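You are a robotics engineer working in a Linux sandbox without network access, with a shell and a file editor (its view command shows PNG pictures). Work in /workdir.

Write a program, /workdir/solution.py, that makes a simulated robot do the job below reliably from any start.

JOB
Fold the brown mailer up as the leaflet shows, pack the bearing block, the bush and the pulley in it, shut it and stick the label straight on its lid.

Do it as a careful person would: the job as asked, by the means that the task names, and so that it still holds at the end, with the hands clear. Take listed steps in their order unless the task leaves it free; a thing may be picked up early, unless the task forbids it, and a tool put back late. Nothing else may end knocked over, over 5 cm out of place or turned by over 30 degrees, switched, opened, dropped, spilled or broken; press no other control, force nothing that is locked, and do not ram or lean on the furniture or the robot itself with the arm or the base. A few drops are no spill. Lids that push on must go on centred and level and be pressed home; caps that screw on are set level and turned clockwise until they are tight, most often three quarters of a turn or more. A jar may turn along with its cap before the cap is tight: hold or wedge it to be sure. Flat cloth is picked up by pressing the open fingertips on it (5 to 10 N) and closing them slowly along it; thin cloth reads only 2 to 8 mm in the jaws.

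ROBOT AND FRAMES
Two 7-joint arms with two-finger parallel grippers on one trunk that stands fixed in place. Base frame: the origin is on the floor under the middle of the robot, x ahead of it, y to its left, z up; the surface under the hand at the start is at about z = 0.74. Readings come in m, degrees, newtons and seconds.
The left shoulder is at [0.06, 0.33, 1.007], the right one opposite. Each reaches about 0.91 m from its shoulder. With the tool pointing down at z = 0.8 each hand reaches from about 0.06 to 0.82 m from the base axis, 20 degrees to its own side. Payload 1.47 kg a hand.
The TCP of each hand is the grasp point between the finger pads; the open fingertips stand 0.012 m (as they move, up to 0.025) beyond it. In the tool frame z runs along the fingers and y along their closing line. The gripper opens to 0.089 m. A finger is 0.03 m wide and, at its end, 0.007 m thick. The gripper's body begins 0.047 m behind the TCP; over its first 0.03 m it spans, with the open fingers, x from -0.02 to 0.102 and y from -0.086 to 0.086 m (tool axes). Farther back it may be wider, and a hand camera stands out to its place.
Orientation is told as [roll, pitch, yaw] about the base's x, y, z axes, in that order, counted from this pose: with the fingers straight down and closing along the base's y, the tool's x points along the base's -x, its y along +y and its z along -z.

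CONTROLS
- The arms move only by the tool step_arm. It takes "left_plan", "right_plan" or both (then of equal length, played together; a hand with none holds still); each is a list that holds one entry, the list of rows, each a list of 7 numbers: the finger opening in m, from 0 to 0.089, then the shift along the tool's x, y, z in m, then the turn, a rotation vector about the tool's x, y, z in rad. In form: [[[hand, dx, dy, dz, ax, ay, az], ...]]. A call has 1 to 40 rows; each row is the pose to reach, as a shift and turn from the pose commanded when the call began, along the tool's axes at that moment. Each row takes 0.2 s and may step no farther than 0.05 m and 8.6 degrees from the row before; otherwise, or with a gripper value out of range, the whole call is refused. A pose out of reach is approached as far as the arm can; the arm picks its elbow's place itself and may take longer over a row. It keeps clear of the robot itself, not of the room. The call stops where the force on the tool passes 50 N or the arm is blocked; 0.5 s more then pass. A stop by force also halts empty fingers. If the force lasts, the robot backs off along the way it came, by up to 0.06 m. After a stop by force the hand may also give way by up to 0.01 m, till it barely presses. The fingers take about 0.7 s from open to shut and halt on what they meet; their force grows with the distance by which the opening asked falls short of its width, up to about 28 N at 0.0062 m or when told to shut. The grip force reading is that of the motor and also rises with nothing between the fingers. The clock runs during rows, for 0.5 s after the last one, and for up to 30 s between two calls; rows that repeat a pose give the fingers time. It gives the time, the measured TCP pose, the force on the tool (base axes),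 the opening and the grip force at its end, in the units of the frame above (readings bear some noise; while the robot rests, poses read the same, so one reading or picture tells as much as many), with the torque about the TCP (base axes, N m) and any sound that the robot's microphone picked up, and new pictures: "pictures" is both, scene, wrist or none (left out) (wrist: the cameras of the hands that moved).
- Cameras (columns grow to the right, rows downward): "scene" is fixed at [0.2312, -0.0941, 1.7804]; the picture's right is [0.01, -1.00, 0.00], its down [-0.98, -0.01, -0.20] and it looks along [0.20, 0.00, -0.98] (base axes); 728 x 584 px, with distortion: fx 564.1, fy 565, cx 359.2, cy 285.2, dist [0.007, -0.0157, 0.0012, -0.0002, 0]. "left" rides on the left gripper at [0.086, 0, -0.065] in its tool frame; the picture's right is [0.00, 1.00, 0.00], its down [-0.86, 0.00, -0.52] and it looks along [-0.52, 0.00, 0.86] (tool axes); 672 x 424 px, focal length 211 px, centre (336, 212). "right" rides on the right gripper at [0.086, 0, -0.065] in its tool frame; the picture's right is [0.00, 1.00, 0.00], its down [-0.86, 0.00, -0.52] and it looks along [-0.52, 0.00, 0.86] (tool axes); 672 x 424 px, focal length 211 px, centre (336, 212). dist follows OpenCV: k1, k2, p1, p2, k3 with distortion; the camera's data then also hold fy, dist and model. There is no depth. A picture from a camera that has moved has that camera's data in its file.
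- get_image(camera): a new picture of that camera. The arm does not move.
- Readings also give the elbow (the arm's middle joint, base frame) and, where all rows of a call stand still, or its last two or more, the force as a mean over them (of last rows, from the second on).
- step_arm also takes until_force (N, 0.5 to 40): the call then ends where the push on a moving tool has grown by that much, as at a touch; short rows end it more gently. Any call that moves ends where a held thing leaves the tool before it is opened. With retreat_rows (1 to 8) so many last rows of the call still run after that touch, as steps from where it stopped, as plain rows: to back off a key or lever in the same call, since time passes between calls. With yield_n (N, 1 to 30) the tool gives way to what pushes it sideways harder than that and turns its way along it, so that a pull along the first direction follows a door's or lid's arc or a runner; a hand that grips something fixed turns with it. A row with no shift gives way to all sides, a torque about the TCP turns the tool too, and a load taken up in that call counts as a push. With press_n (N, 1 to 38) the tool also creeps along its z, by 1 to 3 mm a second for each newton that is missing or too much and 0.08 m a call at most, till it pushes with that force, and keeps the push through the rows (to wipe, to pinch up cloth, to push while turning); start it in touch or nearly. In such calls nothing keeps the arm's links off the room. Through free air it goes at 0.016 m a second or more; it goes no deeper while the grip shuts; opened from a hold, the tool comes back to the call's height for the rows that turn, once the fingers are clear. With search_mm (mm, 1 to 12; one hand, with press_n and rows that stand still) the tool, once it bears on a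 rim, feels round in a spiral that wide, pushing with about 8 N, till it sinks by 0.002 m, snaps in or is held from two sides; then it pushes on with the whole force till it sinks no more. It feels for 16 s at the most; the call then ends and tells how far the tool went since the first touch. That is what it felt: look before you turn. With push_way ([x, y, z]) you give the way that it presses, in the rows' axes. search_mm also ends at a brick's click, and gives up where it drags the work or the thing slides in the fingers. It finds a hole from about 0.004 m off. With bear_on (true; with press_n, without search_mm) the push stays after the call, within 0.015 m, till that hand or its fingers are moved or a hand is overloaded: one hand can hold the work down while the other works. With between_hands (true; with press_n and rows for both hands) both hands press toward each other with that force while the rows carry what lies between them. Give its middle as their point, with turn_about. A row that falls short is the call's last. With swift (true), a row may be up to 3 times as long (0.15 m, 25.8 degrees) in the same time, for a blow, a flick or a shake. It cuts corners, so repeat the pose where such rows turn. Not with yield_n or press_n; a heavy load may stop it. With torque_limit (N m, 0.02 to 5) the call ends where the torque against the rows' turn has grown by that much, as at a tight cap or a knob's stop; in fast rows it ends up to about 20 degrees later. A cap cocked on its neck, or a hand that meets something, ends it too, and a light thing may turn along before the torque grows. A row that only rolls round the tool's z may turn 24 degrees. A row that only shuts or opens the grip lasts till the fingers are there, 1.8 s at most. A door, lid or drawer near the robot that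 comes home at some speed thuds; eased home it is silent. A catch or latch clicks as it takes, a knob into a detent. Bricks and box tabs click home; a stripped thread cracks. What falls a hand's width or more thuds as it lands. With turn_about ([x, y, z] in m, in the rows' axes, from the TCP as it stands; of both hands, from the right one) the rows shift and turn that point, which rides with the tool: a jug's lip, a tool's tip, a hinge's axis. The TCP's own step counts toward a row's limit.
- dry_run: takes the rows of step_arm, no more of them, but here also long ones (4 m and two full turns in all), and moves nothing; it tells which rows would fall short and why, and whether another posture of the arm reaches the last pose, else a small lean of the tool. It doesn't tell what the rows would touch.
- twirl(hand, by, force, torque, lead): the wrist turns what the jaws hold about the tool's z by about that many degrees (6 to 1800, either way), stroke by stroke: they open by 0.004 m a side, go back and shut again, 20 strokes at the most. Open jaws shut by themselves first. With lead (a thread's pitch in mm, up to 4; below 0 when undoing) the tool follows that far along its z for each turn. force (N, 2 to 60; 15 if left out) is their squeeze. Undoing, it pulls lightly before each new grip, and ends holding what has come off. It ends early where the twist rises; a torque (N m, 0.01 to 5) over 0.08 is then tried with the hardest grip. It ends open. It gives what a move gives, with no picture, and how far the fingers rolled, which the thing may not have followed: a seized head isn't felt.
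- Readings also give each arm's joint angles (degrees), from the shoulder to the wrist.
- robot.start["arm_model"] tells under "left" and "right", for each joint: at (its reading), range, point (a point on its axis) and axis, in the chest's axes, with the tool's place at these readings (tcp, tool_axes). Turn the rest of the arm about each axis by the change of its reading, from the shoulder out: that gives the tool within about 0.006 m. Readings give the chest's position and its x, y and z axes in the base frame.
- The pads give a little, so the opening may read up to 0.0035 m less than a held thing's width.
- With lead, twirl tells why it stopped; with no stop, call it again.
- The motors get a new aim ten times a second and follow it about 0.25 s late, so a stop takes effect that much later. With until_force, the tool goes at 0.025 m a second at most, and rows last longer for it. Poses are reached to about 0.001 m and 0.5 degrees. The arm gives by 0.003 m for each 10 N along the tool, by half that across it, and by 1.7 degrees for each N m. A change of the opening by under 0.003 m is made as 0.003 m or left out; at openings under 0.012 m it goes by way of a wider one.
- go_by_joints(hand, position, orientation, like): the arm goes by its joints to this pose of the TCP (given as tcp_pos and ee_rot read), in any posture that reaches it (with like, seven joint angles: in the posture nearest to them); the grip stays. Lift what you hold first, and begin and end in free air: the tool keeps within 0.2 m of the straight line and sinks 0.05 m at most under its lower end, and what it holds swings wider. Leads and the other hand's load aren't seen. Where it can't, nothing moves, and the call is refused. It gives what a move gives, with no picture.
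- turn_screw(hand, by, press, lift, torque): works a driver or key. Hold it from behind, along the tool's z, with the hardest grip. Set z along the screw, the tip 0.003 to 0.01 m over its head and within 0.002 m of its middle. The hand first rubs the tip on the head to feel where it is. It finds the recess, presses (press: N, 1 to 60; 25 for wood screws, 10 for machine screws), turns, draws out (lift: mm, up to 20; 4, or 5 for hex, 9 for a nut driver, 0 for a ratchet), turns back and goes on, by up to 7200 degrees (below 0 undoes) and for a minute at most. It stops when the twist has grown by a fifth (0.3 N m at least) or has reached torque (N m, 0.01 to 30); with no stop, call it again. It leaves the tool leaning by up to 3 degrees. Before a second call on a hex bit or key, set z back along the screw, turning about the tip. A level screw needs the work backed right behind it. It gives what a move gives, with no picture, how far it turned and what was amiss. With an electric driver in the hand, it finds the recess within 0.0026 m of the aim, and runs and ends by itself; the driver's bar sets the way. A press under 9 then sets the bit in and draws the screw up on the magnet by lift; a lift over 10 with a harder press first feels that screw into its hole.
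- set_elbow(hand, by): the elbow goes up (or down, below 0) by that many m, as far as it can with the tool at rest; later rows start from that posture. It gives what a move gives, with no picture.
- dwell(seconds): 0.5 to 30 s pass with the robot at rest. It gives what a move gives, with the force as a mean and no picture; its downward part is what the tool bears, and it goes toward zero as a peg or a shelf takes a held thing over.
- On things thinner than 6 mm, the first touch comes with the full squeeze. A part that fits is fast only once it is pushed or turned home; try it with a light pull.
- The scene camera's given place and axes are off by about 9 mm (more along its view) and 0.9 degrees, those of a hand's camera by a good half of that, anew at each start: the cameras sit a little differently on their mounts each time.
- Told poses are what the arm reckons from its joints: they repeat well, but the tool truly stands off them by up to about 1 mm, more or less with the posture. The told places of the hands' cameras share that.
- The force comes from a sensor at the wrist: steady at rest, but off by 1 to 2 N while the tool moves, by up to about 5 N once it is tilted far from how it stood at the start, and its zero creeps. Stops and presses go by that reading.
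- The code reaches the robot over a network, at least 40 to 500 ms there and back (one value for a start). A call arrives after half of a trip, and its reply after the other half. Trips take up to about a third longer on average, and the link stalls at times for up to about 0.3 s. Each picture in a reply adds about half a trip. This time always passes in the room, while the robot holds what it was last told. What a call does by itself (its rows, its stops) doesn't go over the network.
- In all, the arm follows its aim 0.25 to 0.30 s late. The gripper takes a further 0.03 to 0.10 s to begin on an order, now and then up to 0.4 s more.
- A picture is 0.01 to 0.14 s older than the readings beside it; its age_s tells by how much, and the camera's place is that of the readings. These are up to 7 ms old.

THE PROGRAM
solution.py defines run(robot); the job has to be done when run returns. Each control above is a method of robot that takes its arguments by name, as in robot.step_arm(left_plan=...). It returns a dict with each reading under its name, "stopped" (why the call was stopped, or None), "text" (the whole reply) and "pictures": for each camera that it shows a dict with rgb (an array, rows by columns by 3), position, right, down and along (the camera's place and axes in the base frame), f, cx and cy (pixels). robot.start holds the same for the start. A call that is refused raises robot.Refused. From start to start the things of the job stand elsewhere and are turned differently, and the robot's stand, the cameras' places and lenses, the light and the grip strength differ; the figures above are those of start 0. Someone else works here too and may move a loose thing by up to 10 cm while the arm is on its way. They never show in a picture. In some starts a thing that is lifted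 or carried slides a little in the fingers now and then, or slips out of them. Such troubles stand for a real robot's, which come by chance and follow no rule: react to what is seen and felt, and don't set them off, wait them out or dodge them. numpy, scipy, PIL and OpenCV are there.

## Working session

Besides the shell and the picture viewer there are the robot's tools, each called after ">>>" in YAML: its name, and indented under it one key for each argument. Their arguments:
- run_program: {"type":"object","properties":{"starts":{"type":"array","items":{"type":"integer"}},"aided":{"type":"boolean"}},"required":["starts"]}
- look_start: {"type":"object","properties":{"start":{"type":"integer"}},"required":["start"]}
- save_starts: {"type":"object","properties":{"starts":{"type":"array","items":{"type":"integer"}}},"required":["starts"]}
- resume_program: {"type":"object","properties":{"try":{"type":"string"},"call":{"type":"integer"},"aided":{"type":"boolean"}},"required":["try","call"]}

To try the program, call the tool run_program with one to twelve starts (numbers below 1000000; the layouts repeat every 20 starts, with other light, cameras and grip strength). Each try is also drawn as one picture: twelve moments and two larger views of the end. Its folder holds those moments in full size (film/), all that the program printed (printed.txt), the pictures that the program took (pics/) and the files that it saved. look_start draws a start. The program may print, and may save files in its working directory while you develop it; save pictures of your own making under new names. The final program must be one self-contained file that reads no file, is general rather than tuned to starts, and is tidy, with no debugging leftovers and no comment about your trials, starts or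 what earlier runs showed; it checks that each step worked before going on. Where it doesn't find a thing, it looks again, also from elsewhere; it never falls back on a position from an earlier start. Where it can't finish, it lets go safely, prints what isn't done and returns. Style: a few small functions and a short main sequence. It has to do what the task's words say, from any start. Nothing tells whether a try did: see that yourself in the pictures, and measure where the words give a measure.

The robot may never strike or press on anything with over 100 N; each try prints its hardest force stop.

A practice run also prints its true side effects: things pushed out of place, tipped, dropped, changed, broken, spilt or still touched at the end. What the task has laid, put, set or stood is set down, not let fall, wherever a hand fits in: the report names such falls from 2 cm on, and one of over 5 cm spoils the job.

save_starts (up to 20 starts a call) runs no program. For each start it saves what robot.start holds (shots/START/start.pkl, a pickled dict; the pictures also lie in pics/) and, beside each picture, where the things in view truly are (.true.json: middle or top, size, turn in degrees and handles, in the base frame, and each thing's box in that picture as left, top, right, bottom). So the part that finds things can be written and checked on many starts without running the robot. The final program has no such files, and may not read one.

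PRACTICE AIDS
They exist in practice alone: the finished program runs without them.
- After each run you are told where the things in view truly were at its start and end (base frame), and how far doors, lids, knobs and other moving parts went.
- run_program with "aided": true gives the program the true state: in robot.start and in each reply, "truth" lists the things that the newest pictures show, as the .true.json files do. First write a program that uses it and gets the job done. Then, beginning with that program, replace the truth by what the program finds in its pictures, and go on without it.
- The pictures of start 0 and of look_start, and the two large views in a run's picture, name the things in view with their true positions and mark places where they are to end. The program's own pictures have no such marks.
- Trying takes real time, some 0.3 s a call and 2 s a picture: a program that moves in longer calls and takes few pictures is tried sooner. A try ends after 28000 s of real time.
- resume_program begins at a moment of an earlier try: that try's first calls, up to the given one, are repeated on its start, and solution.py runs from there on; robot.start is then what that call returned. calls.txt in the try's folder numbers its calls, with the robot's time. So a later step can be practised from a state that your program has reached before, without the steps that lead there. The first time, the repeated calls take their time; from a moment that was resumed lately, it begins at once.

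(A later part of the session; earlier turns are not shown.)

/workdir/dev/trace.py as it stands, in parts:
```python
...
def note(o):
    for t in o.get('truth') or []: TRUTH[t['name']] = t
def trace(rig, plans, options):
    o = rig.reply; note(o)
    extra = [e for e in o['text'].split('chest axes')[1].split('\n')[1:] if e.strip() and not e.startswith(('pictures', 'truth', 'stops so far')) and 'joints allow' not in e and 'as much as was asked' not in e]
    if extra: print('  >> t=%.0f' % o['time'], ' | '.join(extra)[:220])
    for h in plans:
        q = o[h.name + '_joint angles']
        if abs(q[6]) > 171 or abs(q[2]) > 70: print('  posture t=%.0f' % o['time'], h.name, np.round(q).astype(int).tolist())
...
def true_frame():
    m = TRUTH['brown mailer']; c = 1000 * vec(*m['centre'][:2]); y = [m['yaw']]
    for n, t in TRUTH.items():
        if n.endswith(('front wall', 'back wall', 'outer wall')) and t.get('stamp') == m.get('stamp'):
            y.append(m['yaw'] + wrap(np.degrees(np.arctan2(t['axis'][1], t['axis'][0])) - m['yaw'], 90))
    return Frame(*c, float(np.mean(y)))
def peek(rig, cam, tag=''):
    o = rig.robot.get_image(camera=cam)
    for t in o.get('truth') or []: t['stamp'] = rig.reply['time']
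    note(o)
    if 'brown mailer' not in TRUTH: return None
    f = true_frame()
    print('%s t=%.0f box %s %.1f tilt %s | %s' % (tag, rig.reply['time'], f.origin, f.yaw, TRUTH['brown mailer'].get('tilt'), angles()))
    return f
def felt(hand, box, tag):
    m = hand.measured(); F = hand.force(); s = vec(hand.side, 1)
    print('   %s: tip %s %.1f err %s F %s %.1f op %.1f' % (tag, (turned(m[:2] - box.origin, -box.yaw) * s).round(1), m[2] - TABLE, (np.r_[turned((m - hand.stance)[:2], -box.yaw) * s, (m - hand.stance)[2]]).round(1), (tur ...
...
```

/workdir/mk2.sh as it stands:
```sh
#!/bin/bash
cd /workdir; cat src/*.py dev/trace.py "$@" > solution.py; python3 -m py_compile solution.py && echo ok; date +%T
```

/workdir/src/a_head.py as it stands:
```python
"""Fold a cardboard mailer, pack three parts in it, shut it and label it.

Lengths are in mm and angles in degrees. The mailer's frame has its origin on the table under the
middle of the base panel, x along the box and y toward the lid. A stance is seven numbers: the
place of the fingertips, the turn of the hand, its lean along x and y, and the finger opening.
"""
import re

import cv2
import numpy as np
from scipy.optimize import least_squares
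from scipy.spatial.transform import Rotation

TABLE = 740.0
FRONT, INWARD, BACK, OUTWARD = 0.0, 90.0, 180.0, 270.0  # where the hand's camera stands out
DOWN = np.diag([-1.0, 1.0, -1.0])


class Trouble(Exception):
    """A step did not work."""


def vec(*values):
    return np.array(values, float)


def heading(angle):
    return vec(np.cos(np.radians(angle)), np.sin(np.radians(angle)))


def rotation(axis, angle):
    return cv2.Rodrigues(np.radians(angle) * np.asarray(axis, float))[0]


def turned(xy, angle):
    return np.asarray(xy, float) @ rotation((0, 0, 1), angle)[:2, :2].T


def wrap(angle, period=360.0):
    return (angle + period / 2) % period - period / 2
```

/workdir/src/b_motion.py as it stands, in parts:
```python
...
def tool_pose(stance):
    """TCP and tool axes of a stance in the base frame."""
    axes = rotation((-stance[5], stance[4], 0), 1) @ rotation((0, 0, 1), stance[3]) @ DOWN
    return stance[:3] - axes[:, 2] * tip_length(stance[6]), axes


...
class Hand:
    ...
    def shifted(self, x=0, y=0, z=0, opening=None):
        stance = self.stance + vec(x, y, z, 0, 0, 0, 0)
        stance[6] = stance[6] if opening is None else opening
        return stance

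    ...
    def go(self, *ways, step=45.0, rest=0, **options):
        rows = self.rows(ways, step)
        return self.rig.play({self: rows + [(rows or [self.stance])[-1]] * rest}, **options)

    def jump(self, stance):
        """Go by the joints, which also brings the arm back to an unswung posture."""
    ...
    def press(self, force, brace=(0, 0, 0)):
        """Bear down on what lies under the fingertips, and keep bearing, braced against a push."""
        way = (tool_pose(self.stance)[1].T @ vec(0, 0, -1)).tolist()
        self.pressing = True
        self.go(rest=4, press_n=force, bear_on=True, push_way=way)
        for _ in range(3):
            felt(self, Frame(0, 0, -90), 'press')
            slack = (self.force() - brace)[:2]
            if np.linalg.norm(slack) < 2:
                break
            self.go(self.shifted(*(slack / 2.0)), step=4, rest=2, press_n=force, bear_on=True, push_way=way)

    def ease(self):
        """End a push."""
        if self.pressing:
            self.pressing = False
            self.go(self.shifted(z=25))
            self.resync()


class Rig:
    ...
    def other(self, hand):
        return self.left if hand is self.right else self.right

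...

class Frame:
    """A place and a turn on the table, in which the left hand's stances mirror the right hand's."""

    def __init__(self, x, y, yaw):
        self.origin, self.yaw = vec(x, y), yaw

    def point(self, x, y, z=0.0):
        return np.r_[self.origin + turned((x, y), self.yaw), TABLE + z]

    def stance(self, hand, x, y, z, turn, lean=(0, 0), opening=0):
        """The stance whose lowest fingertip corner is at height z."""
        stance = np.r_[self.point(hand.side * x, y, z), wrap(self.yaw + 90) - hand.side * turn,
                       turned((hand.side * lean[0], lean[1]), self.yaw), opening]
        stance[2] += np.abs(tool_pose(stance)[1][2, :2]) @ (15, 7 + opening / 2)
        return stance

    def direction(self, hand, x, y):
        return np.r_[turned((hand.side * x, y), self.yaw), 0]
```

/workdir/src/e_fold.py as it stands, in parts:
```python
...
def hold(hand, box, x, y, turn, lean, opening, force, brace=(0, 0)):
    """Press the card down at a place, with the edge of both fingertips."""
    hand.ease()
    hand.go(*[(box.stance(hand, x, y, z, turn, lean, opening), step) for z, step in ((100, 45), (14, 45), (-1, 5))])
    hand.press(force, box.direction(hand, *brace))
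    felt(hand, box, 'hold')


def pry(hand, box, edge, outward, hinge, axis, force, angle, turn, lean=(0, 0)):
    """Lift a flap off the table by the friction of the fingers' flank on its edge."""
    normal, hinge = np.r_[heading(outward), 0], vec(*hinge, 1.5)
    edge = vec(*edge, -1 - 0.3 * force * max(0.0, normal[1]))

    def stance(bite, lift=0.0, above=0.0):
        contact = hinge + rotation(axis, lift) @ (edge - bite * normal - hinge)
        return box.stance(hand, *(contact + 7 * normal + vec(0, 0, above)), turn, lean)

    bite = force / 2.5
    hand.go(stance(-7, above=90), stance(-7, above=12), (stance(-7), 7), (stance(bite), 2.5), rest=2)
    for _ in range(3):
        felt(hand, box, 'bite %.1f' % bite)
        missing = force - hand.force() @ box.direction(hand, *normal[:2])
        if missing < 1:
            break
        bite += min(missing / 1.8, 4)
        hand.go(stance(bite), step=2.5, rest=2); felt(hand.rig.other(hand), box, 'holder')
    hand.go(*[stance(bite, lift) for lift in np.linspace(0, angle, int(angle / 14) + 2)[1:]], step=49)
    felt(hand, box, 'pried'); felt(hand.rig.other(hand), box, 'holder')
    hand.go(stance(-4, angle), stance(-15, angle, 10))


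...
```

```bash
cd /workdir && cat runs/025_start17/printed.txt | cut -c1-150 | tail -32; python3 - <<'EOF'
import json,glob
d=json.load(open(sorted(glob.glob('shots/17/pics/*scene*.true.json'))[0]))
for t in (d if isinstance(d,list) else d.get('things',d)):
    print(json.dumps(t)[:420])
EOF
```

```text
jump right [  27.   -6.    0.  142.    0.   44. -157.] [33.4, -6.3, -6.0, 142.3, -1.0, 44.1, -156.2] None
card left t=25.1 p [0.3897 0.045  0.7709] err [0. 0. 0.] F [-8.9  6.9 34.6] open 0.0 
table [151.6 -80.3  -0.1] [-0.04 -0.03  1.16] {}
edge 146 [145.6 -80.8  -0.2] [ 1.48 -0.3   2.54] {}
edge 145 [145.3 -80.8  -0.2] [2.39 0.03 2.52] {}
edge 144 [145.1 -80.7  -0.2] [ 4.37 -0.8   3.42] {}
edge 143 [145.  -80.7  -0.2] [ 6.03 -1.6   4.23] {}
edge 142 [144.9 -80.6  -0.2] [6.96 0.03 3.64] {}
edge 141 [144.7 -80.6  -0.2] [ 8.56 -0.78  4.4 ] {}
edge 140 [144.5 -80.7  -0.1] [10.18 -1.62  5.23] {}
up [130.8 -80.8  32.7] [10.64 -2.52  7.7 ] {'right front ear': 42.2}
free [164.8 -80.6  42.2] [ 0.5  -0.19  0.  ] {'right front ear': 16.2}
a=45 [138.2 -80.1  22.1] [ 4.77 -0.16  2.52] {'right front ear': 45.3}
a=20 [149.2 -80.5   2.5] [1.8  0.03 0.35] {'right front ear': 21.1}
a=90 [102.4 -80.2  37.3] [ 0.8  -0.24 -0.4 ] {'right front ear': 91.6}
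a=30 [144.3 -80.5  10.4] [-0.2   0.04 -0.11] {'right front ear': 46.3}
a=110 [ 85.7 -80.5  38.3] [0.61 0.41 0.02] {'right front ear': 112.0}
a=40 [140.1 -80.8  18. ] [ 0.03 -0.02 -0.05] {'right front ear': 57.7}
a=130 [ 70.9 -80.1  33.7] [-0.    0.23  0.94] {'right front ear': 128.3}
a=50 [138.4 -80.3  27.4] [ 8.94 -1.57  8.85] {'right front ear': 43.3}
a=150 [ 62.7 -80.7  22.6] [0.99 0.19 0.38] {'right front ear': 147.8}
a=60 [130.2 -79.9  34.4] [ 7.72 -4.06 12.08] {'right front ear': 56.0}
a=150 [ 62.6 -80.   22.9] [ 0.59 -0.55  0.28] {'right front ear': 147.3}
a=60 [130.1 -79.8  34.6] [ 7.57 -3.32 11.59] {'right front ear': 55.8}
a=172 [ 57.1 -80.1   9.9] [0.07 0.17 0.54] {'right front ear': 168.9}
a=150 [ 62.6 -80.1  22.9] [ 0.21 -0.27  0.31] {'right front ear': 147.6}
a=130 [ 71.5 -79.6  32.8] [-0.65 -0.35  0.76] {'right front ear': 129.2}
a=110 [ 85.3 -80.5  40.2] [-1.63 -2.02  4.3 ] {'right front ear': 111.4}
a=90 [100.5 -80.4  43.3] [-0.36 -4.88 12.29] {'right front ear': 93.6}
a=60 [127.4 -80.2  29.3] [ 0.2  -0.06 -0.39] {'right front ear': 80.9}
{'right front ear': 80.9}
{"name": "brown mailer", "centre": [0.473, 0.022, 0.741], "size": [0.196, 0.108, 0.003], "yaw": -86.0, "tilt": 0, "foot_top_z": [0.74, 0.743], "box": [317, 303, 438, 398]}
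{"name": "bearing block", "centre": [0.496, 0.302, 0.748], "size": [0.074, 0.038, 0.016], "yaw": 92.0, "tilt": 0, "foot_top_z": [0.74, 0.756], "box": [319, 235, 350, 265]}
{"name": "brown mailer inside", "top": [0.477, 0.022, 0.743], "size": [0.152, 0.081], "yaw": -86.0}
{"name": "bush", "centre": [0.608, 0.188, 0.748], "size": [0.042, 0.042, 0.016], "yaw": 167.0, "tilt": 0, "foot_top_z": [0.74, 0.756], "box": [404, 263, 428, 282]}
{"name": "pulley", "centre": [0.346, 0.29, 0.748], "size": [0.05, 0.05, 0.016], "yaw": -176.0, "tilt": 0, "foot_top_z": [0.74, 0.756], "box": [239, 255, 269, 278]}
{"name": "label", "centre": [0.515, -0.321, 0.815], "size": [0.09, 0.066, 0.0], "yaw": -123.0, "tilt": 0, "foot_top_z": [0.815, 0.816], "box": [487, 440, 555, 516]}
{"name": "brown mailer left inner wall", "centre": [0.457, 0.22, 0.741], "handles": [[0.456, 0.244, 0.741]], "moves": "turns", "axis": [1.0, 0.08, 0.0], "pivot": [0.46, 0.19, 0.741], "now": 0.0, "shut_open": [90.0, 0.0], "box": [294, 265, 362, 295]}
{"name": "brown mailer right outer wall", "centre": [0.483, -0.108, 0.741], "moves": "turns", "axis": [-1.0, -0.08, 0.0], "pivot": [0.481, -0.076, 0.741], "now": -0.0, "shut_open": [90.0, 0.0], "box": [368, 377, 462, 430]}
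{"name": "brown mailer left wall top", "centre": [0.46, 0.186, 0.741], "moves": "turns", "axis": [1.0, 0.08, 0.0], "pivot": [0.46, 0.183, 0.741], "now": 0.0, "shut_open": [90.0, 0.0], "box": [305, 282, 362, 297]}
{"name": "brown mailer right wall top", "centre": [0.486, -0.142, 0.741], "moves": "turns", "axis": [-1.0, -0.08, 0.0], "pivot": [0.486, -0.139, 0.741], "now": 0.0, "shut_open": [90.0, 0.0], "box": [390, 407, 461, 432]}
{"name": "brown mailer right back ear", "centre": [0.566, -0.09, 0.741], "handles": [[0.564, -0.108, 0.741]], "moves": "turns", "axis": [-1.0, -0.08, 0.0], "pivot": [0.566, -0.066, 0.741], "now": 0.0, "shut_open": [90.0, 0.0], "box": [439, 365, 483, 398]}
{"name": "brown mailer left front ear", "centre": [0.38, 0.134, 0.741], "handles": [[0.382, 0.152, 0.741]], "moves": "turns", "axis": [1.0, 0.08, 0.0], "pivot": [0.38, 0.11, 0.741], "now": -0.0, "shut_open": [90.0, 0.0], "box": [278, 303, 316, 328]}
{"name": "brown mailer left outer wall", "centre": [0.463, 0.152, 0.741], "moves": "turns", "axis": [1.0, 0.08, 0.0], "pivot": [0.465, 0.12, 0.741], "now": -0.0, "shut_open": [90.0, 0.0], "box": [303, 284, 380, 318]}
{"name": "brown mailer right inner wall", "centre": [0.489, -0.177, 0.741], "handles": [[0.49, -0.2, 0.741]], "moves": "turns", "axis": [-1.0, -0.08, 0.0], "pivot": [0.486, -0.146, 0.741], "now": 0.0, "shut_open": [90.0, 0.0], "box": [392, 410, 484, 465]}
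{"name": "brown mailer right front ear", "centre": [0.398, -0.103, 0.741], "handles": [[0.404, -0.121, 0.741]], "moves": "turns", "axis": [-1.0, -0.08, 0.0], "pivot": [0.394, -0.079, 0.741], "now": -0.0, "shut_open": [90.0, 0.0], "box": [325, 396, 379, 431]}
{"name": "brown mailer back wall", "centre": [0.558, 0.029, 0.741], "moves": "turns", "axis": [0.08, -1.0, 0.0], "pivot": [0.527, 0.026, 0.741], "now": -0.0, "shut_open": [90.0, 0.0], "box": [381, 296, 476, 376]}
```

```bash
cd /workdir && cat runs/033_start17/calls.txt | tr '\n' ';'
cat > dev/m2.py <<'EOF'
def pry2(hand, box, edge, outward, hinge, axis, bite, lifts, turn, lean=(0, 0), z=-4, side=0):
    normal, hinge = np.r_[heading(outward), 0], vec(*hinge, 1.5)
    edge = vec(*edge, z)
    def stance(bite, lift=0.0, above=0.0):
        contact = hinge + rotation(axis, lift) @ (edge - bite * normal + vec(side, 0, 0) * (bite > 0) - hinge)
        return box.stance(hand, *(contact + 7 * normal + vec(0, 0, above)), turn, lean)
    hand.go(stance(-7, above=60), stance(-7, above=12), (stance(-7), 7), (stance(bite), 2.5), rest=2)
    felt(hand, box, 'bite')
    for l in lifts:
        hand.go(*[stance(bite, a) for a in l], step=49); felt(hand, box, 'lift %s' % l[-1])
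    peek(hand.rig, hand.name, 'top')
    hand.go(stance(-4, l[-1]), stance(-15, l[-1], 10))
def run(robot):
    rig = Rig(robot); L, R = rig.left, rig.right; note(robot.start)
    box = Frame(474, 21, -85.3)
    pry2(R, box, (108, 207.9), 71.2, (0, 54), (1, 0, 0), 8, [(5,), (10,)], OUTWARD + 18.8)
    peek(rig, 'right', 'after')
    pry2(R, box, (108, 207.9), 71.2, (0, 54), (1, 0, 0), 8, [(6, 12),], OUTWARD + 18.8, side=-2.5)
    peek(rig, 'right', 'after')
    pry2(R, box, (108, 207.9), 71.2, (0, 54), (1, 0, 0), 11, [(6, 12, 18, 24),], OUTWARD + 18.8, side=-2.5)
    peek(rig, 'right', 'after')
EOF
./mk2.sh dev/m2.py
```

```text
1 5.2 s go_by_joints;2 10.9 s go_by_joints;3 14.1 s step_arm;4 15.6 s step_arm;5 17.1 s step_arm;6 18.4 s step_arm;7 19.6 s step_arm;8 22.1 s step_arm;9 25.8 s step_arm;10 27.3 s step_arm;11 28.6 s step_arm;12 30.0 s step_arm;13 31.1 s step_arm;14 35.4 s step_arm;15 35.5 s get_image;16 37.6 s step_arm;17 37.8 s get_image;18 39.3 s step_arm;19 40.6 s step_arm;20 41.8 s step_arm;21 44.5 s step_arm;22 48.0 s step_arm;23 49.4 s step_arm;24 50.7 s step_arm;25 52.8 s step_arm;26 53.9 s step_arm;27 54.0 s get_image;28 58.9 s step_arm;29 59.0 s get_image;30 61.2 s step_arm;31 61.3 s get_image;32 62.5 s step_arm;33 63.4 s step_arm;34 64.4 s step_arm;35 67.1 s step_arm;36 69.2 s step_arm;37 70.4 s step_arm;38 71.7 s step_arm;39 73.0 s step_arm;40 80.4 s step_arm;41 80.6 s get_image;42 83.3 s step_arm;43 83.4 s get_image;44 85.8 s step_arm;45 92.0 s step_arm;46 92.2 s get_image;47 94.9 s step_arm;48 95.1 s get_image;ok
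08:07:00
```

>>> resume_program:
  try: "033_start17"
  call: 21
  aided: true

```text
start 17: the program ran to its end; ended at 65 s after 16 calls; force stops 0; side effects: ship box is still touched; picture: runs/034_start17/film.png
truly, at the start (base frame, m): brown mailer middle [0.473, 0.022, 0.741], turned -86.0 degrees; bearing block middle [0.496, 0.302, 0.748], turned 92.0 degrees; brown mailer inside top [0.477, 0.022, 0.743], turned -86.0 degrees; bush middle [0.608, 0.188, 0.748], turned 167.0 degrees; pulley middle [0.346, 0.29, 0.748], turned -176.0 degrees; label middle [0.515, -0.321, 0.815], turned -123.0 degrees; brown mailer left inner wall middle [0.457, 0.22, 0.741], turned to 0.0 degrees (shut 90.0, open 0.0); brown mailer right outer wall middle [0.483, -0.108, 0.741], turned to -0.0 degrees (shut 90.0, open 0.0); brown mailer left wall top middle [0.46, 0.186, 0.741], turned to 0.0 degrees (shut 90.0, open 0.0); brown mailer right wall top middle [0.486, -0.142, 0.741], turned to 0.0 degrees (shut 90.0, open 0.0); brown mailer right back ear middle [0.566, -0.09, 0.741], turned to 0.0 degrees (shut 90.0, open 0.0); brown mailer left front ear middle [0.38, 0.134, 0.741], turned to -0.0 degrees (shut 90.0, open 0.0); brown mailer left outer wall middle [0.463, 0.152, 0.741], turned to -0.0 degrees (shut 90.0, open 0.0); brown mailer right inner wall middle [0.489, -0.177, 0.741], turned to 0.0 degrees (shut 90.0, open 0.0); brown mailer right front ear middle [0.398, -0.103, 0.741], turned to -0.0 degrees (shut 90.0, open 0.0); brown mailer back wall middle [0.558, 0.029, 0.741], turned to -0.0 degrees (shut 90.0, open 0.0)
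truly, at the end (base frame, m): brown mailer middle [0.473, 0.021, 0.741], turned -86.0 degrees; bearing block middle [0.496, 0.302, 0.748], turned 92.0 degrees; brown mailer inside top [0.477, 0.021, 0.743], turned -86.0 degrees; bush middle [0.608, 0.188, 0.748], turned 167.0 degrees; pulley middle [0.346, 0.29, 0.748], turned -176.0 degrees; label middle [0.515, -0.321, 0.815], turned -123.0 degrees; brown mailer front wall middle [0.394, 0.015, 0.76], turned to 37.4 degrees (shut 90.0, open 0.0); brown mailer back wall middle [0.558, 0.027, 0.742], turned to 0.7 degrees (shut 90.0, open 0.0); brown mailer right lid wing middle [0.65, -0.077, 0.742], turned to 0.9 degrees (shut 90.0, open 0.0); brown mailer right outer wall middle [0.482, -0.109, 0.741], turned to 0.0 degrees (shut 90.0, open 0.0); brown mailer right front ear middle [0.404, -0.103, 0.76], turned to 0.0 degrees (shut 90.0, open 0.0); brown mailer right back ear middle [0.565, -0.091, 0.742], turned to 0.0 degrees (shut 90.0, open 0.0); brown mailer right wall top middle [0.485, -0.143, 0.742], turned to -0.0 degrees (shut 90.0, open 0.0); brown mailer left outer wall middle [0.463, 0.151, 0.742], turned to 0.0 degrees (shut 90.0, open 0.0); brown mailer tuck flap middle [0.722, 0.039, 0.742], turned to 0.3 degrees (shut 90.0, open 0.0); brown mailer lid middle [0.642, 0.033, 0.742], turned to -1.1 degrees (shut 90.0, open 0.0)
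truly, parts that move: brown mailer left inner wall turns from 90 (shut) to 0 (open) degrees: 0 at the start, 0 to 0 on the way, 0 at the end; brown mailer right outer wall turns from 90 (shut) to 0 (open) degrees: -0 at the start, -0 to -0 on the way, 0 at the end; brown mailer left wall top turns from 90 (shut) to 0 (open) degrees: 0 at the start, 0 to 0 on the way, 0 at the end; brown mailer right wall top turns from 90 (shut) to 0 (open) degrees: 0 at the start, 0 to 0 on the way, -0 at the end; brown mailer right back ear turns from 90 (shut) to 0 (open) degrees: 0 at the start, 0 to 0 on the way, 0 at the end; brown mailer left front ear turns from 90 (shut) to 0 (open) degrees: -0 at the start, -0 to -0 on the way, 0 at the end; brown mailer left outer wall turns from 90 (shut) to 0 (open) degrees: -0 at the start, -0 to -0 on the way, 0 at the end; brown mailer right inner wall turns from 90 (shut) to 0 (open) degrees: 0 at the start, 0 to 0 on the way, -0 at the end
   bite: tip [110.  212.9] -0.1 err [2.3 5.9 3.9] F [0.9 9.9] 1.2 op 0.0
   lift 5: tip [110.5 211.8] 11.7 err [2.8 4.9 2.9] F [1.  8.9] -0.2 op 0.0
   lift 10: tip [110.4 210.3] 23.3 err [2.7 4.7 1.8] F [1.4 7.2] -0.2 op 0.0
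top t=50 box [473.  21.] -85.5 tilt 0 | bw=6 fw=37 lid=5 rlw=4
after t=51 box [473.  21.] -85.5 tilt 0 | fw=37 rlw=1
   bite: tip [108.2 213.1] -0.0 err [3.  6.2 4. ] F [2.2 9.1] 0.7 op 0.0
   lift 12: tip [108.3 209.9] 29.2 err [3.2 5.  2.7] F [2.3 7.5] 0.1 op 0.0
top t=56 box [473.  21.] -85.5 tilt 0 | bw=7 fw=37 lid=6 rlw=6
after t=58 box [473.  21.] -85.5 tilt 0 | fw=37 rlw=1
   bite: tip [109.  211.8] -0.0 err [4.8 7.7 4. ] F [ 2.6 12.6] 0.1 op 0.0
   lift 24: tip [109.  199.4] 57.5 err [4.8 5.4 2.7] F [3.4 8.3] 1.0 op 0.0
top t=63 box [473.  21.] -86.0 tilt 0 | bw=13 fw=37 lid=13 rlw=9
after t=64 box [473.  21.] -86.0 tilt 0 | fw=37 lid=-1 rlw=1
```

```bash
cd /workdir && cat tab.py | head -30; python3 tab.py; cat rect.py geo.py | head -90
```

```text
import json,pickle,glob
import numpy as np
for s in range(20):
    T={}
    for f in glob.glob(f'shots/{s}/pics/*.true.json'):
        for t in json.load(open(f))['things']: T[t['name']]=t
    d=pickle.load(open(f'shots/{s}/start.pkl','rb'))
    def f(n):
        t=T.get(n)
        return '-' if not t else f"{t['centre']} {t['yaw']:.0f}"
    print(s,'M',f('brown mailer'),T.get('brown mailer',{}).get('size'),T.get('brown mailer inside',{}).get('size'),'| B',f('bearing block'),'| u',f('bush'),'| P',f('pulley'),'| L',f('label'),'| F',f('label feeder'))
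    print('    ',d['left_tcp_pos'],d['right_tcp_pos'],d['chest position'],d['pictures']['scene']['position'],d['pictures']['scene']['f'],d['pictures']['left']['f'],d['pictures']['right']['f'],d['pictures']['left']['rgb'].shape, [T[n]['size'] for n in ('bearing block','bush','pulley','label') if n in T])
names=set()
for f in glob.glob('shots/*/pics/*.true.json'):
    for t in json.load(open(f))['things']: names.add(t['name'])
print(names)
0 M [0.572, -0.072, 0.741] 42 [0.196, 0.108, 0.003] [0.152, 0.081] | B [0.329, 0.185, 0.748] -83 | u [0.418, 0.24, 0.748] 10 | P [0.518, 0.296, 0.748] -79 | L [0.547, -0.437, 0.815] -103 | F [0.596, -0.449, 0.777] -103
     [0.4623, 0.2267, 1.0712] [0.5604, -0.2459, 0.9844] [0.0, -0.0001, 1.0072] [ 0.2312 -0.0941  1.7804] 564.1 211.1 211.1 (424, 672, 3) [[0.074, 0.038, 0.016], [0.042, 0.042, 0.016], [0.05, 0.05, 0.016], [0.09, 0.066, 0.0]]
1 M [0.484, -0.053, 0.741] 29 [0.196, 0.108, 0.003] [0.152, 0.081] | B [0.358, 0.299, 0.748] 106 | u [0.582, 0.371, 0.748] 116 | P [0.556, 0.282, 0.748] 98 | L [0.542, -0.422, 0.815] -76 | F -
     [0.4788, 0.2226, 1.0075] [0.4499, -0.1068, 1.002] [0.0002, -0.0002, 1.0069] [ 0.0661 -0.6715  1.4554] 792.1 211.1 211.1 (424, 672, 3) [[0.074, 0.038, 0.016], [0.042, 0.042, 0.016], [0.05, 0.05, 0.016], [0.09, 0.066, 0.0]]
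2 M [0.572, 0.009, 0.741] 157 [0.196, 0.108, 0.003] [0.152, 0.081] | B [0.687, 0.416, 0.748] 42 | u [0.48, 0.245, 0.748] -42 | P [0.708, 0.242, 0.748] -138 | L [0.603, -0.288, 0.815] -111 | F -
     [0.3846, 0.2576, 1.0647] [0.38, -0.0954, 1.0842] [0.0, 0.0, 1.007] [ 0.1192 -0.8703  1.6122] 792.1 211.1 211.1 (424, 672, 3) [[0.074, 0.038, 0.016], [0.042, 0.042, 0.016], [0.05, 0.05, 0.016], [0.09, 0.066, 0.0]]
3 M [0.386, -0.068, 0.741] -94 [0.196, 0.108, 0.003] [0.152, 0.081] | B [0.295, 0.192, 0.748] 160 | u [0.443, 0.233, 0.748] -167 | P [0.587, 0.106, 0.748] 22 | L [0.448, -0.363, 0.815] -109 | F -
     [0.429, 0.1735, 1.0247] [0.4214, -0.1917, 1.0479] [0.0002, 0.0002, 1.0069] [ 0.1344 -1.0661  1.5936] 792.1 211.1 211.1 (424, 672, 3) [[0.074, 0.038, 0.016], [0.042, 0.042, 0.016], [0.05, 0.05, 0.016], [0.09, 0.066, 0.0]]
4 M [0.404, 0.135, 0.741] -104 [0.196, 0.108, 0.003] [0.152, 0.081] | B [0.618, 0.259, 0.748] -12 | u [0.514, 0.471, 0.748] -173 | P [0.353, 0.366, 0.748] 162 | L [0.559, -0.231, 0.815] -73 | F [0.607, -0.217, 0.777] -73
     [0.4307, 0.4745, 1.0681] [0.4622, -0.0252, 0.9788] [-0.0001, 0.0, 1.007] [0.3738 0.874  1.4163] 550.8 211.1 211.1 (424, 672, 3) [[0.074, 0.038, 0.016], [0.042, 0.042, 0.016], [0.05, 0.05, 0.016], [0.09, 0.066, 0.0]]
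5 M [0.485, -0.012, 0.741] -73 [0.196, 0.108, 0.003] [0.152, 0.081] | B [0.387, 0.309, 0.748] -117 | u [0.554, 0.287, 0.748] 137 | P [0.643, 0.234, 0.748] -88 | L [0.573, -0.361, 0.815] -52 | F [0.612, -0.33, 0.777] -52
     [0.4372, 0.305, 1.0473] [0.621, -0.2037, 0.9829] [0.0001, -0.0001, 1.0072] [ 0.3442 -0.804   1.4105] 792.1 211.1 211.1 (424, 672, 3) [[0.074, 0.038, 0.016], [0.042, 0.042, 0.016], [0.05, 0.05, 0.016], [0.09, 0.066, 0.0]]
6 M [0.453, 0.035, 0.741] -140 [0.196, 0.108, 0.003] [0.152, 0.081] | B [0.381, 0.26, 0.748] -55 | u [0.471, 0.285, 0.748] -31 | P [0.623, 0.231, 0.748] 140 | L [0.443, -0.448, 0.815] -106 | F -
     [0.3783, 0.2665, 1.0803] [0.4532, -0.0942, 1.0412] [0.0001, -0.0001, 1.007] [0.3673 0.5715 1.5539] 586.8 211.1 211.1 (424, 672, 3) [[0.074, 0.038, 0.016], [0.042, 0.042, 0.016], [0.05, 0.05, 0.016], [0.09, 0.066, 0.0]]
7 M [0.413, 0.143, 0.741] -58 [0.196, 0.108, 0.003] [0.152, 0.081] | B [0.47, 0.55, 0.748] -89 | u [0.34, 0.579, 0.748] -97 | P [0.451, 0.467, 0.748] 1 | L [0.407, -0.296, 0.815] -68 | F -
     [0.4456, 0.4595, 1.0601] [0.4626, 0.0145, 1.0805] [-0.0002, 0.0, 1.0071] [ 0.257  -0.0556  1.8401] 688.5 211.1 211.1 (424, 672, 3) [[0.074, 0.038, 0.016], [0.042, 0.042, 0.016], [0.05, 0.05, 0.016], [0.09, 0.066, 0.0]]
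8 M [0.448, -0.14, 0.741] -103 [0.196, 0.108, 0.003] [0.152, 0.081] | B [0.615, 0.338, 0.748] 77 | u [0.685, 0.202, 0.748] -19 | P [0.569, 0.095, 0.748] -25 | L [0.522, -0.477, 0.815] -80 | F [0.571, -0.468, 0.777] -80
     [0.4214, 0.1918, 1.0822] [0.5043, -0.3204, 0.9995] [-0.0, -0.0, 1.007] [0.3734 0.7172 1.3848] 600.7 211.1 211.1 (424, 672, 3) [[0.074, 0.038, 0.016], [0.042, 0.042, 0.016], [0.05, 0.05, 0.016], [0.09, 0.066, 0.0]]
9 M [0.481, -0.018, 0.741] 7 [0.196, 0.108, 0.003] [0.152, 0.081] | B [0.335, 0.265, 0.748] -49 | u [0.349, 0.419, 0.748] -90 | P [0.576, 0.288, 0.748] -41 | L [0.31, -0.226, 0.815] -118 | F [0.354, -0.25, 0.777] -118
     [0.365, 0.2837, 1.0799] [0.499, -0.0704, 1.0435] [0.0001, -0.0001, 1.0069] [0.3275 1.075  1.6564] 792.1 211.1 211.1 (424, 672, 3) [[0.074, 0.038, 0.016], [0.042, 0.042, 0.016], [0.05, 0.05, 0.016], [0.09, 0.066, 0.0]]
10 M [0.51, -0.021, 0.741] -50 [0.196, 0.108, 0.003] [0.152, 0.081] | B [0.502, 0.297, 0.748] 163 | u [0.575, 0.398, 0.748] 177 | P [0.629, 0.259, 0.748] 34 | L [0.432, -0.435, 0.815] -96 | F -
     [0.399, 0.2346, 1.0573] [0.4822, -0.092, 1.0044] [-0.0001, 0.0001, 1.0069] [ 0.1232 -0.6504  1.4868] 706.5 211.1 211.1 (424, 672, 3) [[0.074, 0.038, 0.016], [0.042, 0.042, 0.016], [0.05, 0.05, 0.016], [0.09, 0.066, 0.0]]
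11 M [0.422, 0.001, 0.741] -145 [0.196, 0.108, 0.003] [0.152, 0.081] | B [0.544, 0.201, 0.748] 149 | u [0.281, 0.262, 0.748] -123 | P [0.616, 0.336, 0.748] -85 | L [0.469, -0.401, 0.815] -66 | F -
     [0.4072, 0.2198, 1.0319] [0.3835, -0.0799, 1.066] [0.0002, 0.0001, 1.0071] [ 0.2069 -0.957   1.7847] 792.1 211.1 211.1 (424, 672, 3) [[0.074, 0.038, 0.016], [0.042, 0.042, 0.016], [0.05, 0.05, 0.016], [0.09, 0.066, 0.0]]
12 M [0.482, -0.031, 0.741] -120 [0.196, 0.108, 0.003] [0.152, 0.081] | B [0.622, 0.339, 0.748] 115 | u [0.578, 0.216, 0.748] 62 | P [0.433, 0.304, 0.748] -125 | L [0.448, -0.394, 0.815] -55 | F -
     [0.406, 0.2216, 1.0531] [0.4478, -0.1137, 1.0534] [0.0003, 0.0, 1.007] [ 0.1913 -0.632   1.5584] 707.6 211.1 211.1 (424, 672, 3) [[0.074, 0.038, 0.016], [0.042, 0.042, 0.016], [0.05, 0.05, 0.016], [0.09, 0.066, 0.0]]
13 M [0.539, 0.003, 0.741] 87 [0.196, 0.108, 0.003] [0.152, 0.081] | B [0.393, 0.309, 0.748] 70 | u [0.334, 0.391, 0.748] 81 | P [0.44, 0.409, 0.748] 122 | L [0.331, -0.193, 0.815] -116 | F -
     [0.4434, 0.2974, 1.0441] [0.4633, -0.0082, 1.0702] [0.0001, -0.0001, 1.0069] [ 0.4063 -0.6831  1.4855] 587.0 211.1 211.1 (424, 672, 3) [[0.074, 0.038, 0.016], [0.042, 0.042, 0.016], [0.05, 0.05, 0.016], [0.09, 0.066, 0.0]]
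14 M [0.552, 0.094, 0.741] -175 [0.196, 0.108, 0.003] [0.152, 0.081] | B [0.454, 0.525, 0.748] 24 | u [0.461, 0.366, 0.748] -88 | P [0.339, 0.305, 0.748] 75 | L [0.389, -0.309, 0.815] -108 | F -
     [0.3838, 0.3491, 1.0859] [0.5105, -0.0614, 1.0313] [0.0001, 0.0001, 1.0071] [0.0966 1.0226 1.7743] 730.7 211.1 211.1 (424, 672, 3) [[0.074, 0.038, 0.016], [0.042, 0.042, 0.016], [0.05, 0.05, 0.016], [0.09, 0.066, 0.0]]
15 M [0.573, 0.14, 0.741] -176 [0.196, 0.108, 0.003] [0.152, 0.081] | B [0.442, 0.297, 0.748] 139 | u [0.389, 0.485, 0.748] -39 | P [0.536, 0.415, 0.748] -47 | L [0.417, -0.259, 0.815] -124 | F -
     [0.4619, 0.413, 0.9772] [0.4621, -0.0251, 1.0578] [0.0, 0.0, 1.0069] [ 0.1606 -0.5872  1.4683] 718.2 211.1 211.1 (424, 672, 3) [[0.074, 0.038, 0.016], [0.042, 0.042, 0.016], [0.05, 0.05, 0.016], [0.09, 0.066, 0.0]]
16 M [0.513, 0.027, 0.741] 136 [0.196, 0.108, 0.003] [0.152, 0.081] | B [0.321, 0.324, 0.748] 22 | u [0.435, 0.433, 0.748] 132 | P [0.582, 0.345, 0.748] -136 | L [0.416, -0.36, 0.815] -90 | F -
     [0.3787, 0.2668, 1.0851] [0.5011, -0.0952, 1.0475] [-0.0, 0.0, 1.0072] [ 0.2759 -0.6273  1.5332] 704.4 211.1 211.1 (424, 672, 3) [[0.074, 0.038, 0.016], [0.042, 0.042, 0.016], [0.05, 0.05, 0.016], [0.09, 0.066, 0.0]]
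17 M [0.473, 0.022, 0.741] -86 [0.196, 0.108, 0.003] [0.152, 0.081] | B [0.496, 0.302, 0.748] 92 | u [0.608, 0.188, 0.748] 167 | P [0.346, 0.29, 0.748] -176 | L [0.515, -0.321, 0.815] -123 | F -
     [0.3993, 0.234, 1.0563] [0.494, -0.0844, 1.0636] [-0.0001, 0.0, 1.0072] [ 0.1852 -0.747   1.3848] 697.4 211.1 211.1 (424, 672, 3) [[0.074, 0.038, 0.016], [0.042, 0.042, 0.016], [0.05, 0.05, 0.016], [0.09, 0.066, 0.0]]
18 M [0.49, -0.035, 0.741] -7 [0.196, 0.108, 0.003] [0.152, 0.081] | B [0.387, 0.312, 0.748] -57 | u [0.37, 0.204, 0.748] 98 | P [0.563, 0.298, 0.748] 87 | L [0.507, -0.349, 0.815] -120 | F -
     [0.4526, 0.2914, 1.0043] [0.4296, -0.1722, 1.0497] [-0.0001, -0.0, 1.0071] [ 0.2786 -0.815   1.3595] 723.9 211.1 211.1 (424, 672, 3) [[0.074, 0.038, 0.016], [0.042, 0.042, 0.016], [0.05, 0.05, 0.016], [0.09, 0.066, 0.0]]
19 M [0.647, -0.042, 0.741] 120 [0.196, 0.108, 0.003] [0.152, 0.081] | B [0.566, 0.269, 0.748] 114 | u [0.539, 0.378, 0.748] 115 | P [0.692, 0.225, 0.748] -62 | L [0.595, -0.381, 0.815] -84 | F -
     [0.4139, 0.2071, 1.0404] [0.4499, -0.1089, 1.015] [-0.0001, -0.0001, 1.007] [0.3263 0.983  1.6355] 764.2 211.1 211.1 (424, 672, 3) [[0.074, 0.038, 0.016], [0.042, 0.042, 0.016], [0.05, 0.05, 0.016], [0.09, 0.066, 0.0]]
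{'brown mailer', 'label feeder', 'bush', 'brown mailer left back ear', 'brown mailer inside', 'brown mailer left wall top', 'brown mailer right back ear', 'pulley', 'label', 'brown mailer right lid wing', 'brown mailer right outer wall', 'brown mailer left outer wall', 'brown mailer right wall top', 'brown mailer right inner wall', 'brown mailer left inner wall', 'bearing block', 'brown mailer right front ear', 'brown mailer left lid wing', 'brown mailer tuck flap', 'brown mailer left front ear', 'brown mailer lid', 'brown mailer front wall', 'brown mailer back wall'}
import cv2, numpy as np
C={1:[(424.5,15),(659.5,102.5),(555,310.5),(353,199)],5:[(539,29),(762,160),(589,388),(391,238)],
 2:[(439,90),(611,175),(527,332),(378,226)],3:[(483,121),(639,223),(531,385),(409,259)],11:[(473,123),(647,247),(533,398),(402,260)],15:[(513,-10),(698,94),(575,278),(420,150)]}
out=[]
for s,c in C.items():
    im=cv2.imread(f'shots/{s}/pics/000_scene.png')
    H=cv2.getPerspectiveTransform(np.float32(c),np.float32([(0,0),(640,0),(640,560),(0,560)]))
    out.append(cv2.warpPerspective(im,H,(640,560),flags=cv2.INTER_CUBIC))
cv2.imwrite('pics/leafs.png',np.vstack([np.hstack(out[:3]),np.hstack(out[3:])]))
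import json,pickle,glob
import numpy as np
from collections import defaultdict
A=defaultdict(lambda: defaultdict(list))
for s in range(20):
    T={}
    for f in glob.glob(f'shots/{s}/pics/*.true.json'):
        for t in json.load(open(f))['things']: T[t['name']]=t
    m=T['brown mailer']; c=np.array(m['centre']); 
    # refine yaw by regress
    a=np.radians(m['yaw']); 
    R=np.array([[np.cos(a),-np.sin(a),0],[np.sin(a),np.cos(a),0],[0,0,1]])
    for n,t in T.items():
        if n.startswith('brown'):
            for k in ('centre','pivot','top'):
                if k in t: A[n][k].append(R.T@(np.array(t[k])-c)*1000)
            if 'handles' in t: A[n]['handle'].append(R.T@(np.array(t['handles'][0])-c)*1000)
            if 'axis' in t: A[n]['axis'].append(R.T@np.array(t['axis'])); A[n]['so'].append(t['shut_open'])
for n in sorted(A):
    print(n,{k:(np.round(np.mean(v,0),1).tolist()) for k,v in A[n].items()},len(list(A[n].values())[0]))
```

View /workdir/pics/all0.png

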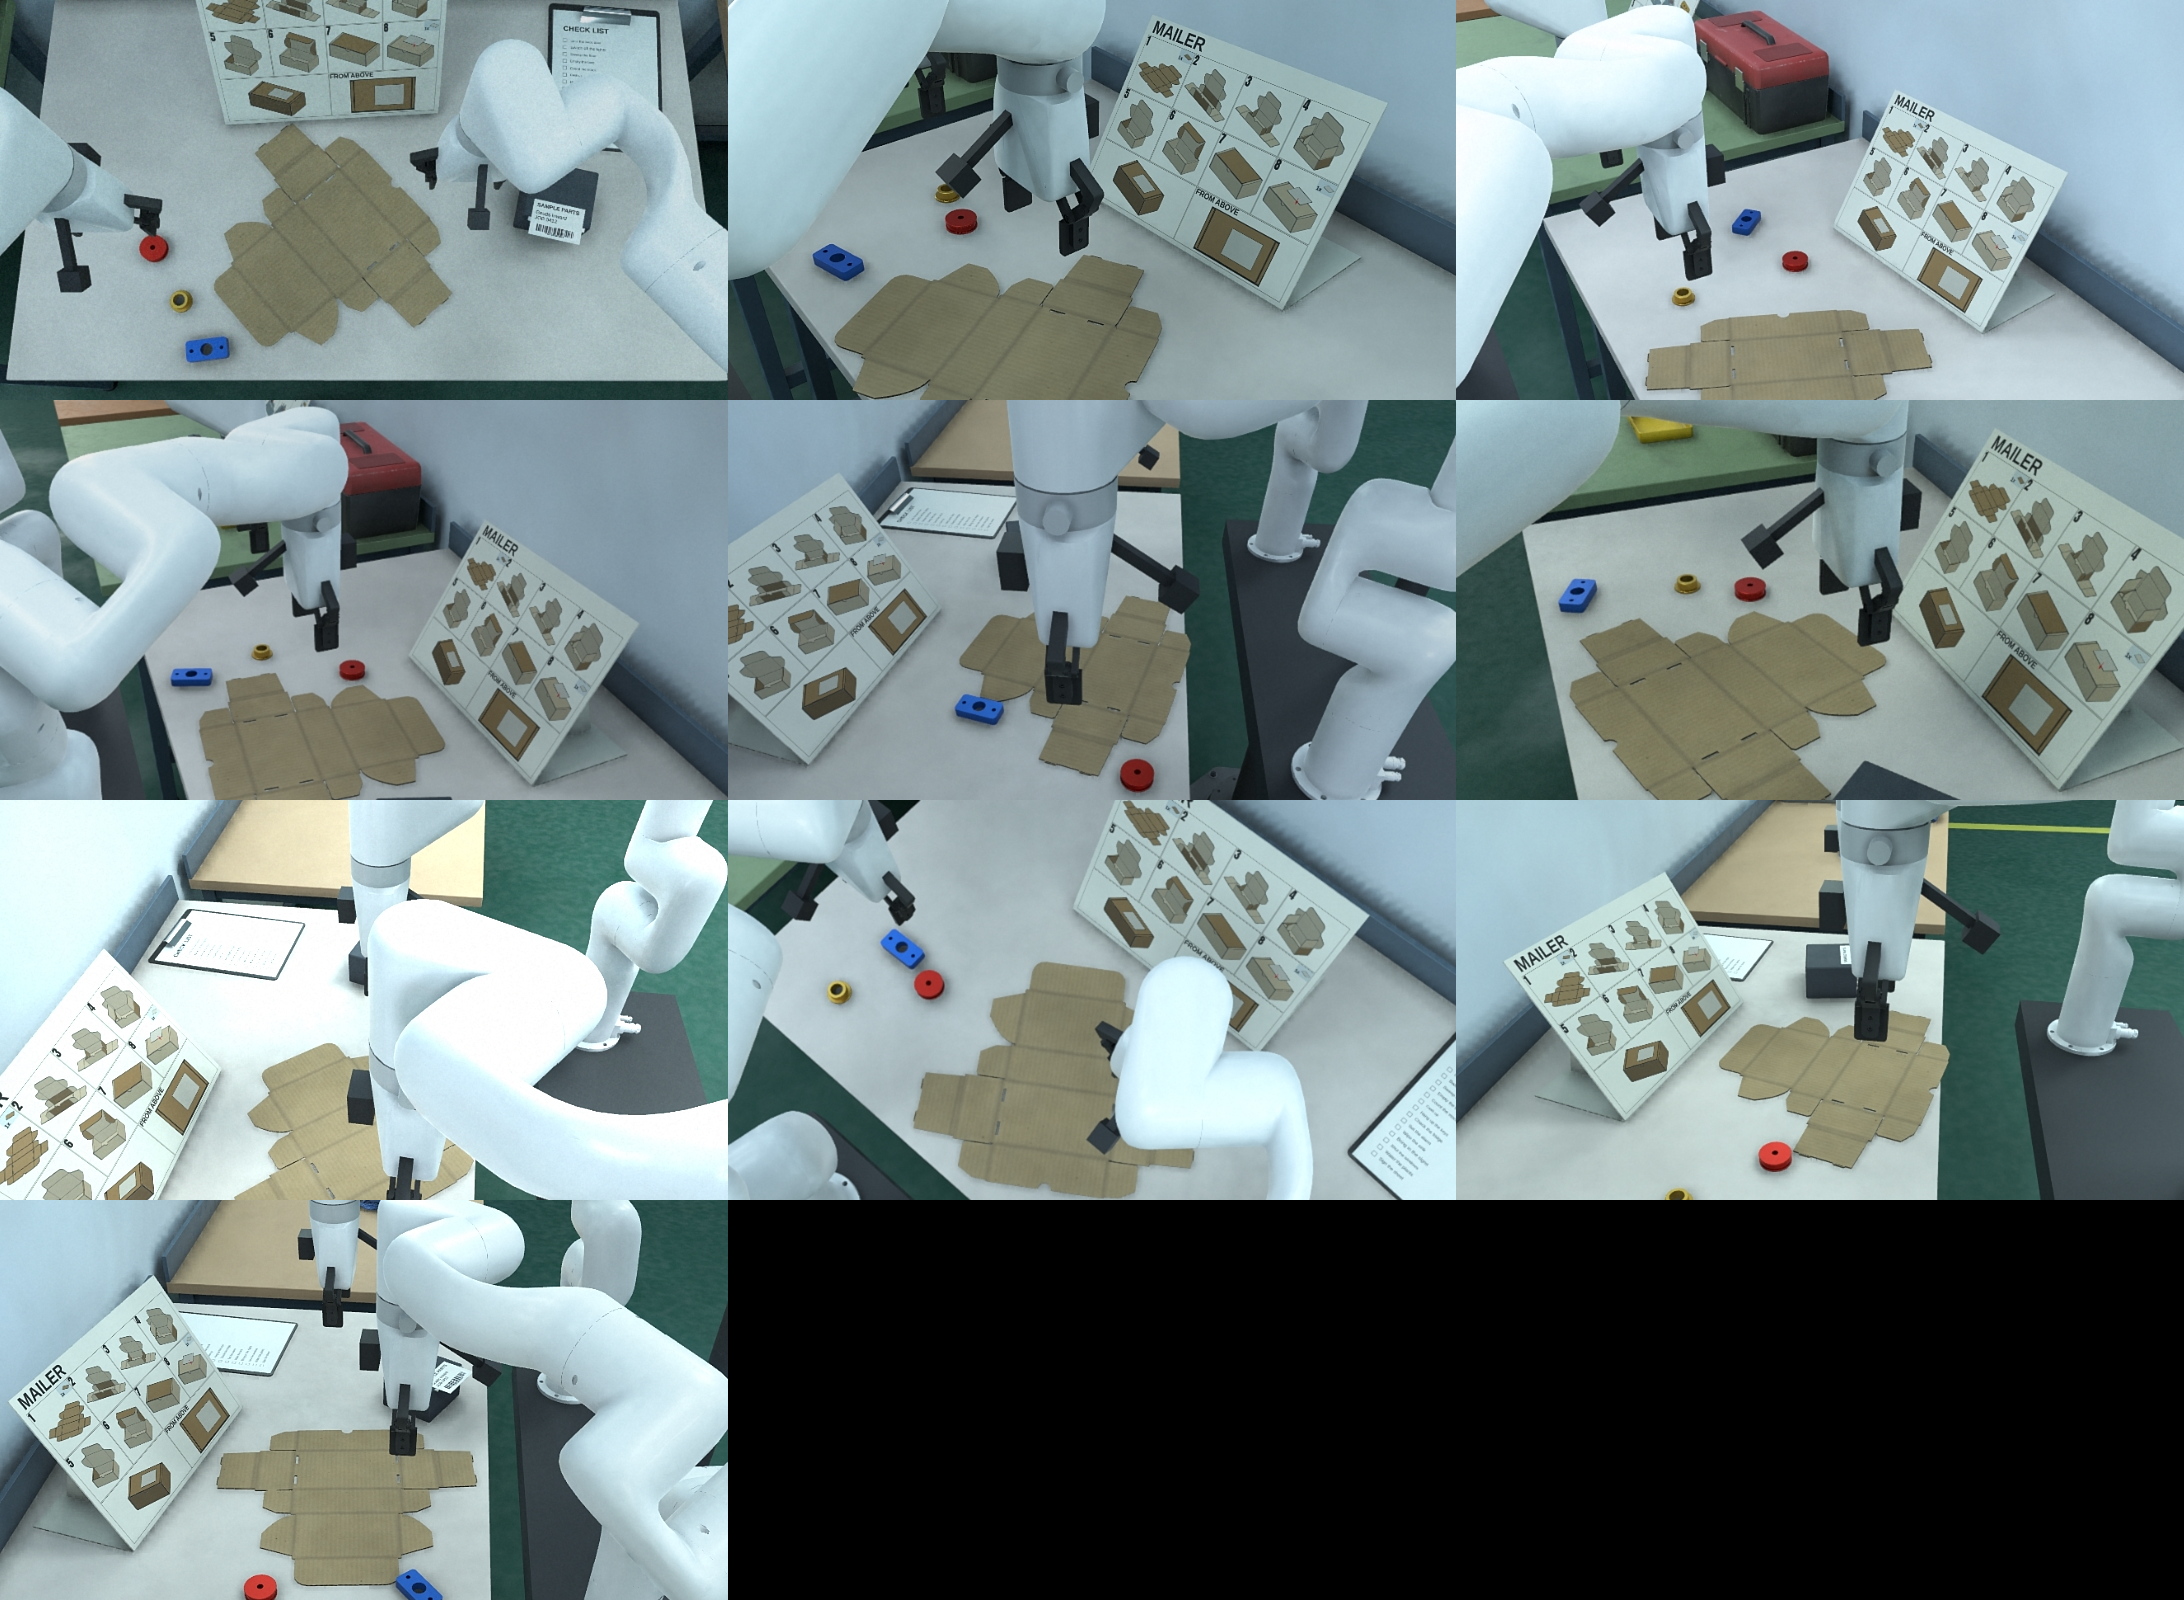

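```bash
cd /workdir && python3 - <<'EOF'
s=open('src/a_head.py').read()
s=s.replace("FRONT, INWARD, BACK, OUTWARD = 0.0, 90.0, 180.0, 270.0  # where the hand's camera stands out","OUTWARD, AHEAD, INWARD = 0.0, -90.0, -180.0  # where the hand's camera stands out")
open('src/a_head.py','w').write(s)
s=open('src/b_motion.py').read()
a=s.index("class Frame:")
s=s[:a]+'''class Frame:
    """A place and a turn on the table. For a hand, x counts toward that hand's own side."""

    def __init__(self, x, y, yaw):
        self.origin, self.yaw = vec(x, y), yaw

    def point(self, x, y, z=0.0):
        return np.r_[self.origin + turned((x, y), self.yaw), TABLE + z]

    def direction(self, hand, x, y):
        return np.r_[turned((-hand.side * x, y), self.yaw), 0]

    def stance(self, hand, x, y, z, turn, lean=(0, 0), opening=0):
        """The stance whose lowest fingertip corner is at height z."""
        stance = np.r_[self.point(-hand.side * x, y, z), wrap(self.yaw - 90) - hand.side * (270 + turn),
                       self.direction(hand, *lean)[:2], opening]
        stance[2] += np.abs(tool_pose(stance)[1][2, :2]) @ (15, 7 + opening / 2)
        return stance
'''
s=s.replace("            felt(self, Frame(0, 0, -90), 'press')\n","")
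open('src/b_motion.py','w').write(s)
s=open('src/e_fold.py').read()
s=s.replace("max(0.0, normal[1])","max(0.0, -normal[1])").replace("-1 - 0.3 * force","-1 - 0.33 * force")
s=s.replace("felt(hand, box, 'bite %.1f' % bite)\n        ","").replace("; felt(hand.rig.other(hand), box, 'holder')","")
s=s.replace("    hand.go(*[stance(bite, lift)","    felt(hand, box, 'bite %.1f' % bite)\n    hand.go(*[stance(bite, lift)")
open('src/e_fold.py','w').write(s)
s=open('dev/trace.py').read()
s=s.replace("s = vec(hand.side, 1)","s = vec(-hand.side, 1)")
open('dev/trace.py','w').write(s)
EOF
cat > dev/m1.py <<'EOF'
def run(robot):
    rig = Rig(robot); L, R = rig.left, rig.right; note(robot.start)
    box = true_frame()
    for h in (L, R): h.jump(box.stance(h, 230, -50, 200, OUTWARD))
    hold(L, box, -15, 94, OUTWARD, (8, 6), 16, 30, (0, 4))
    R.go(box.stance(R, 120, -130, 130, OUTWARD))
    box = peek(rig, 'right', 'held')
    pry(R, box, (32, -117), -90, (0, 54), (-1, 0, 0), 8, 70, OUTWARD)
    R.go(box.stance(R, 150, -100, 190, OUTWARD))
    peek(rig, 'right', 'base lifted')
    L.ease(); L.go(L.shifted(z=90))
    peek(rig, 'right', 'let go')
    hold(L, box, -22, 25, OUTWARD, (8, 0), 10, 31, (0, 7))
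    box = peek(rig, 'right', 'held')
    pry(R, box, (32, -117), -90, (0, -54), (-1, 0, 0), 15, 45, OUTWARD)
    peek(rig, 'right', 'pried')
EOF
./mk2.sh dev/m1.py
```

```text
ok
08:15:55
```

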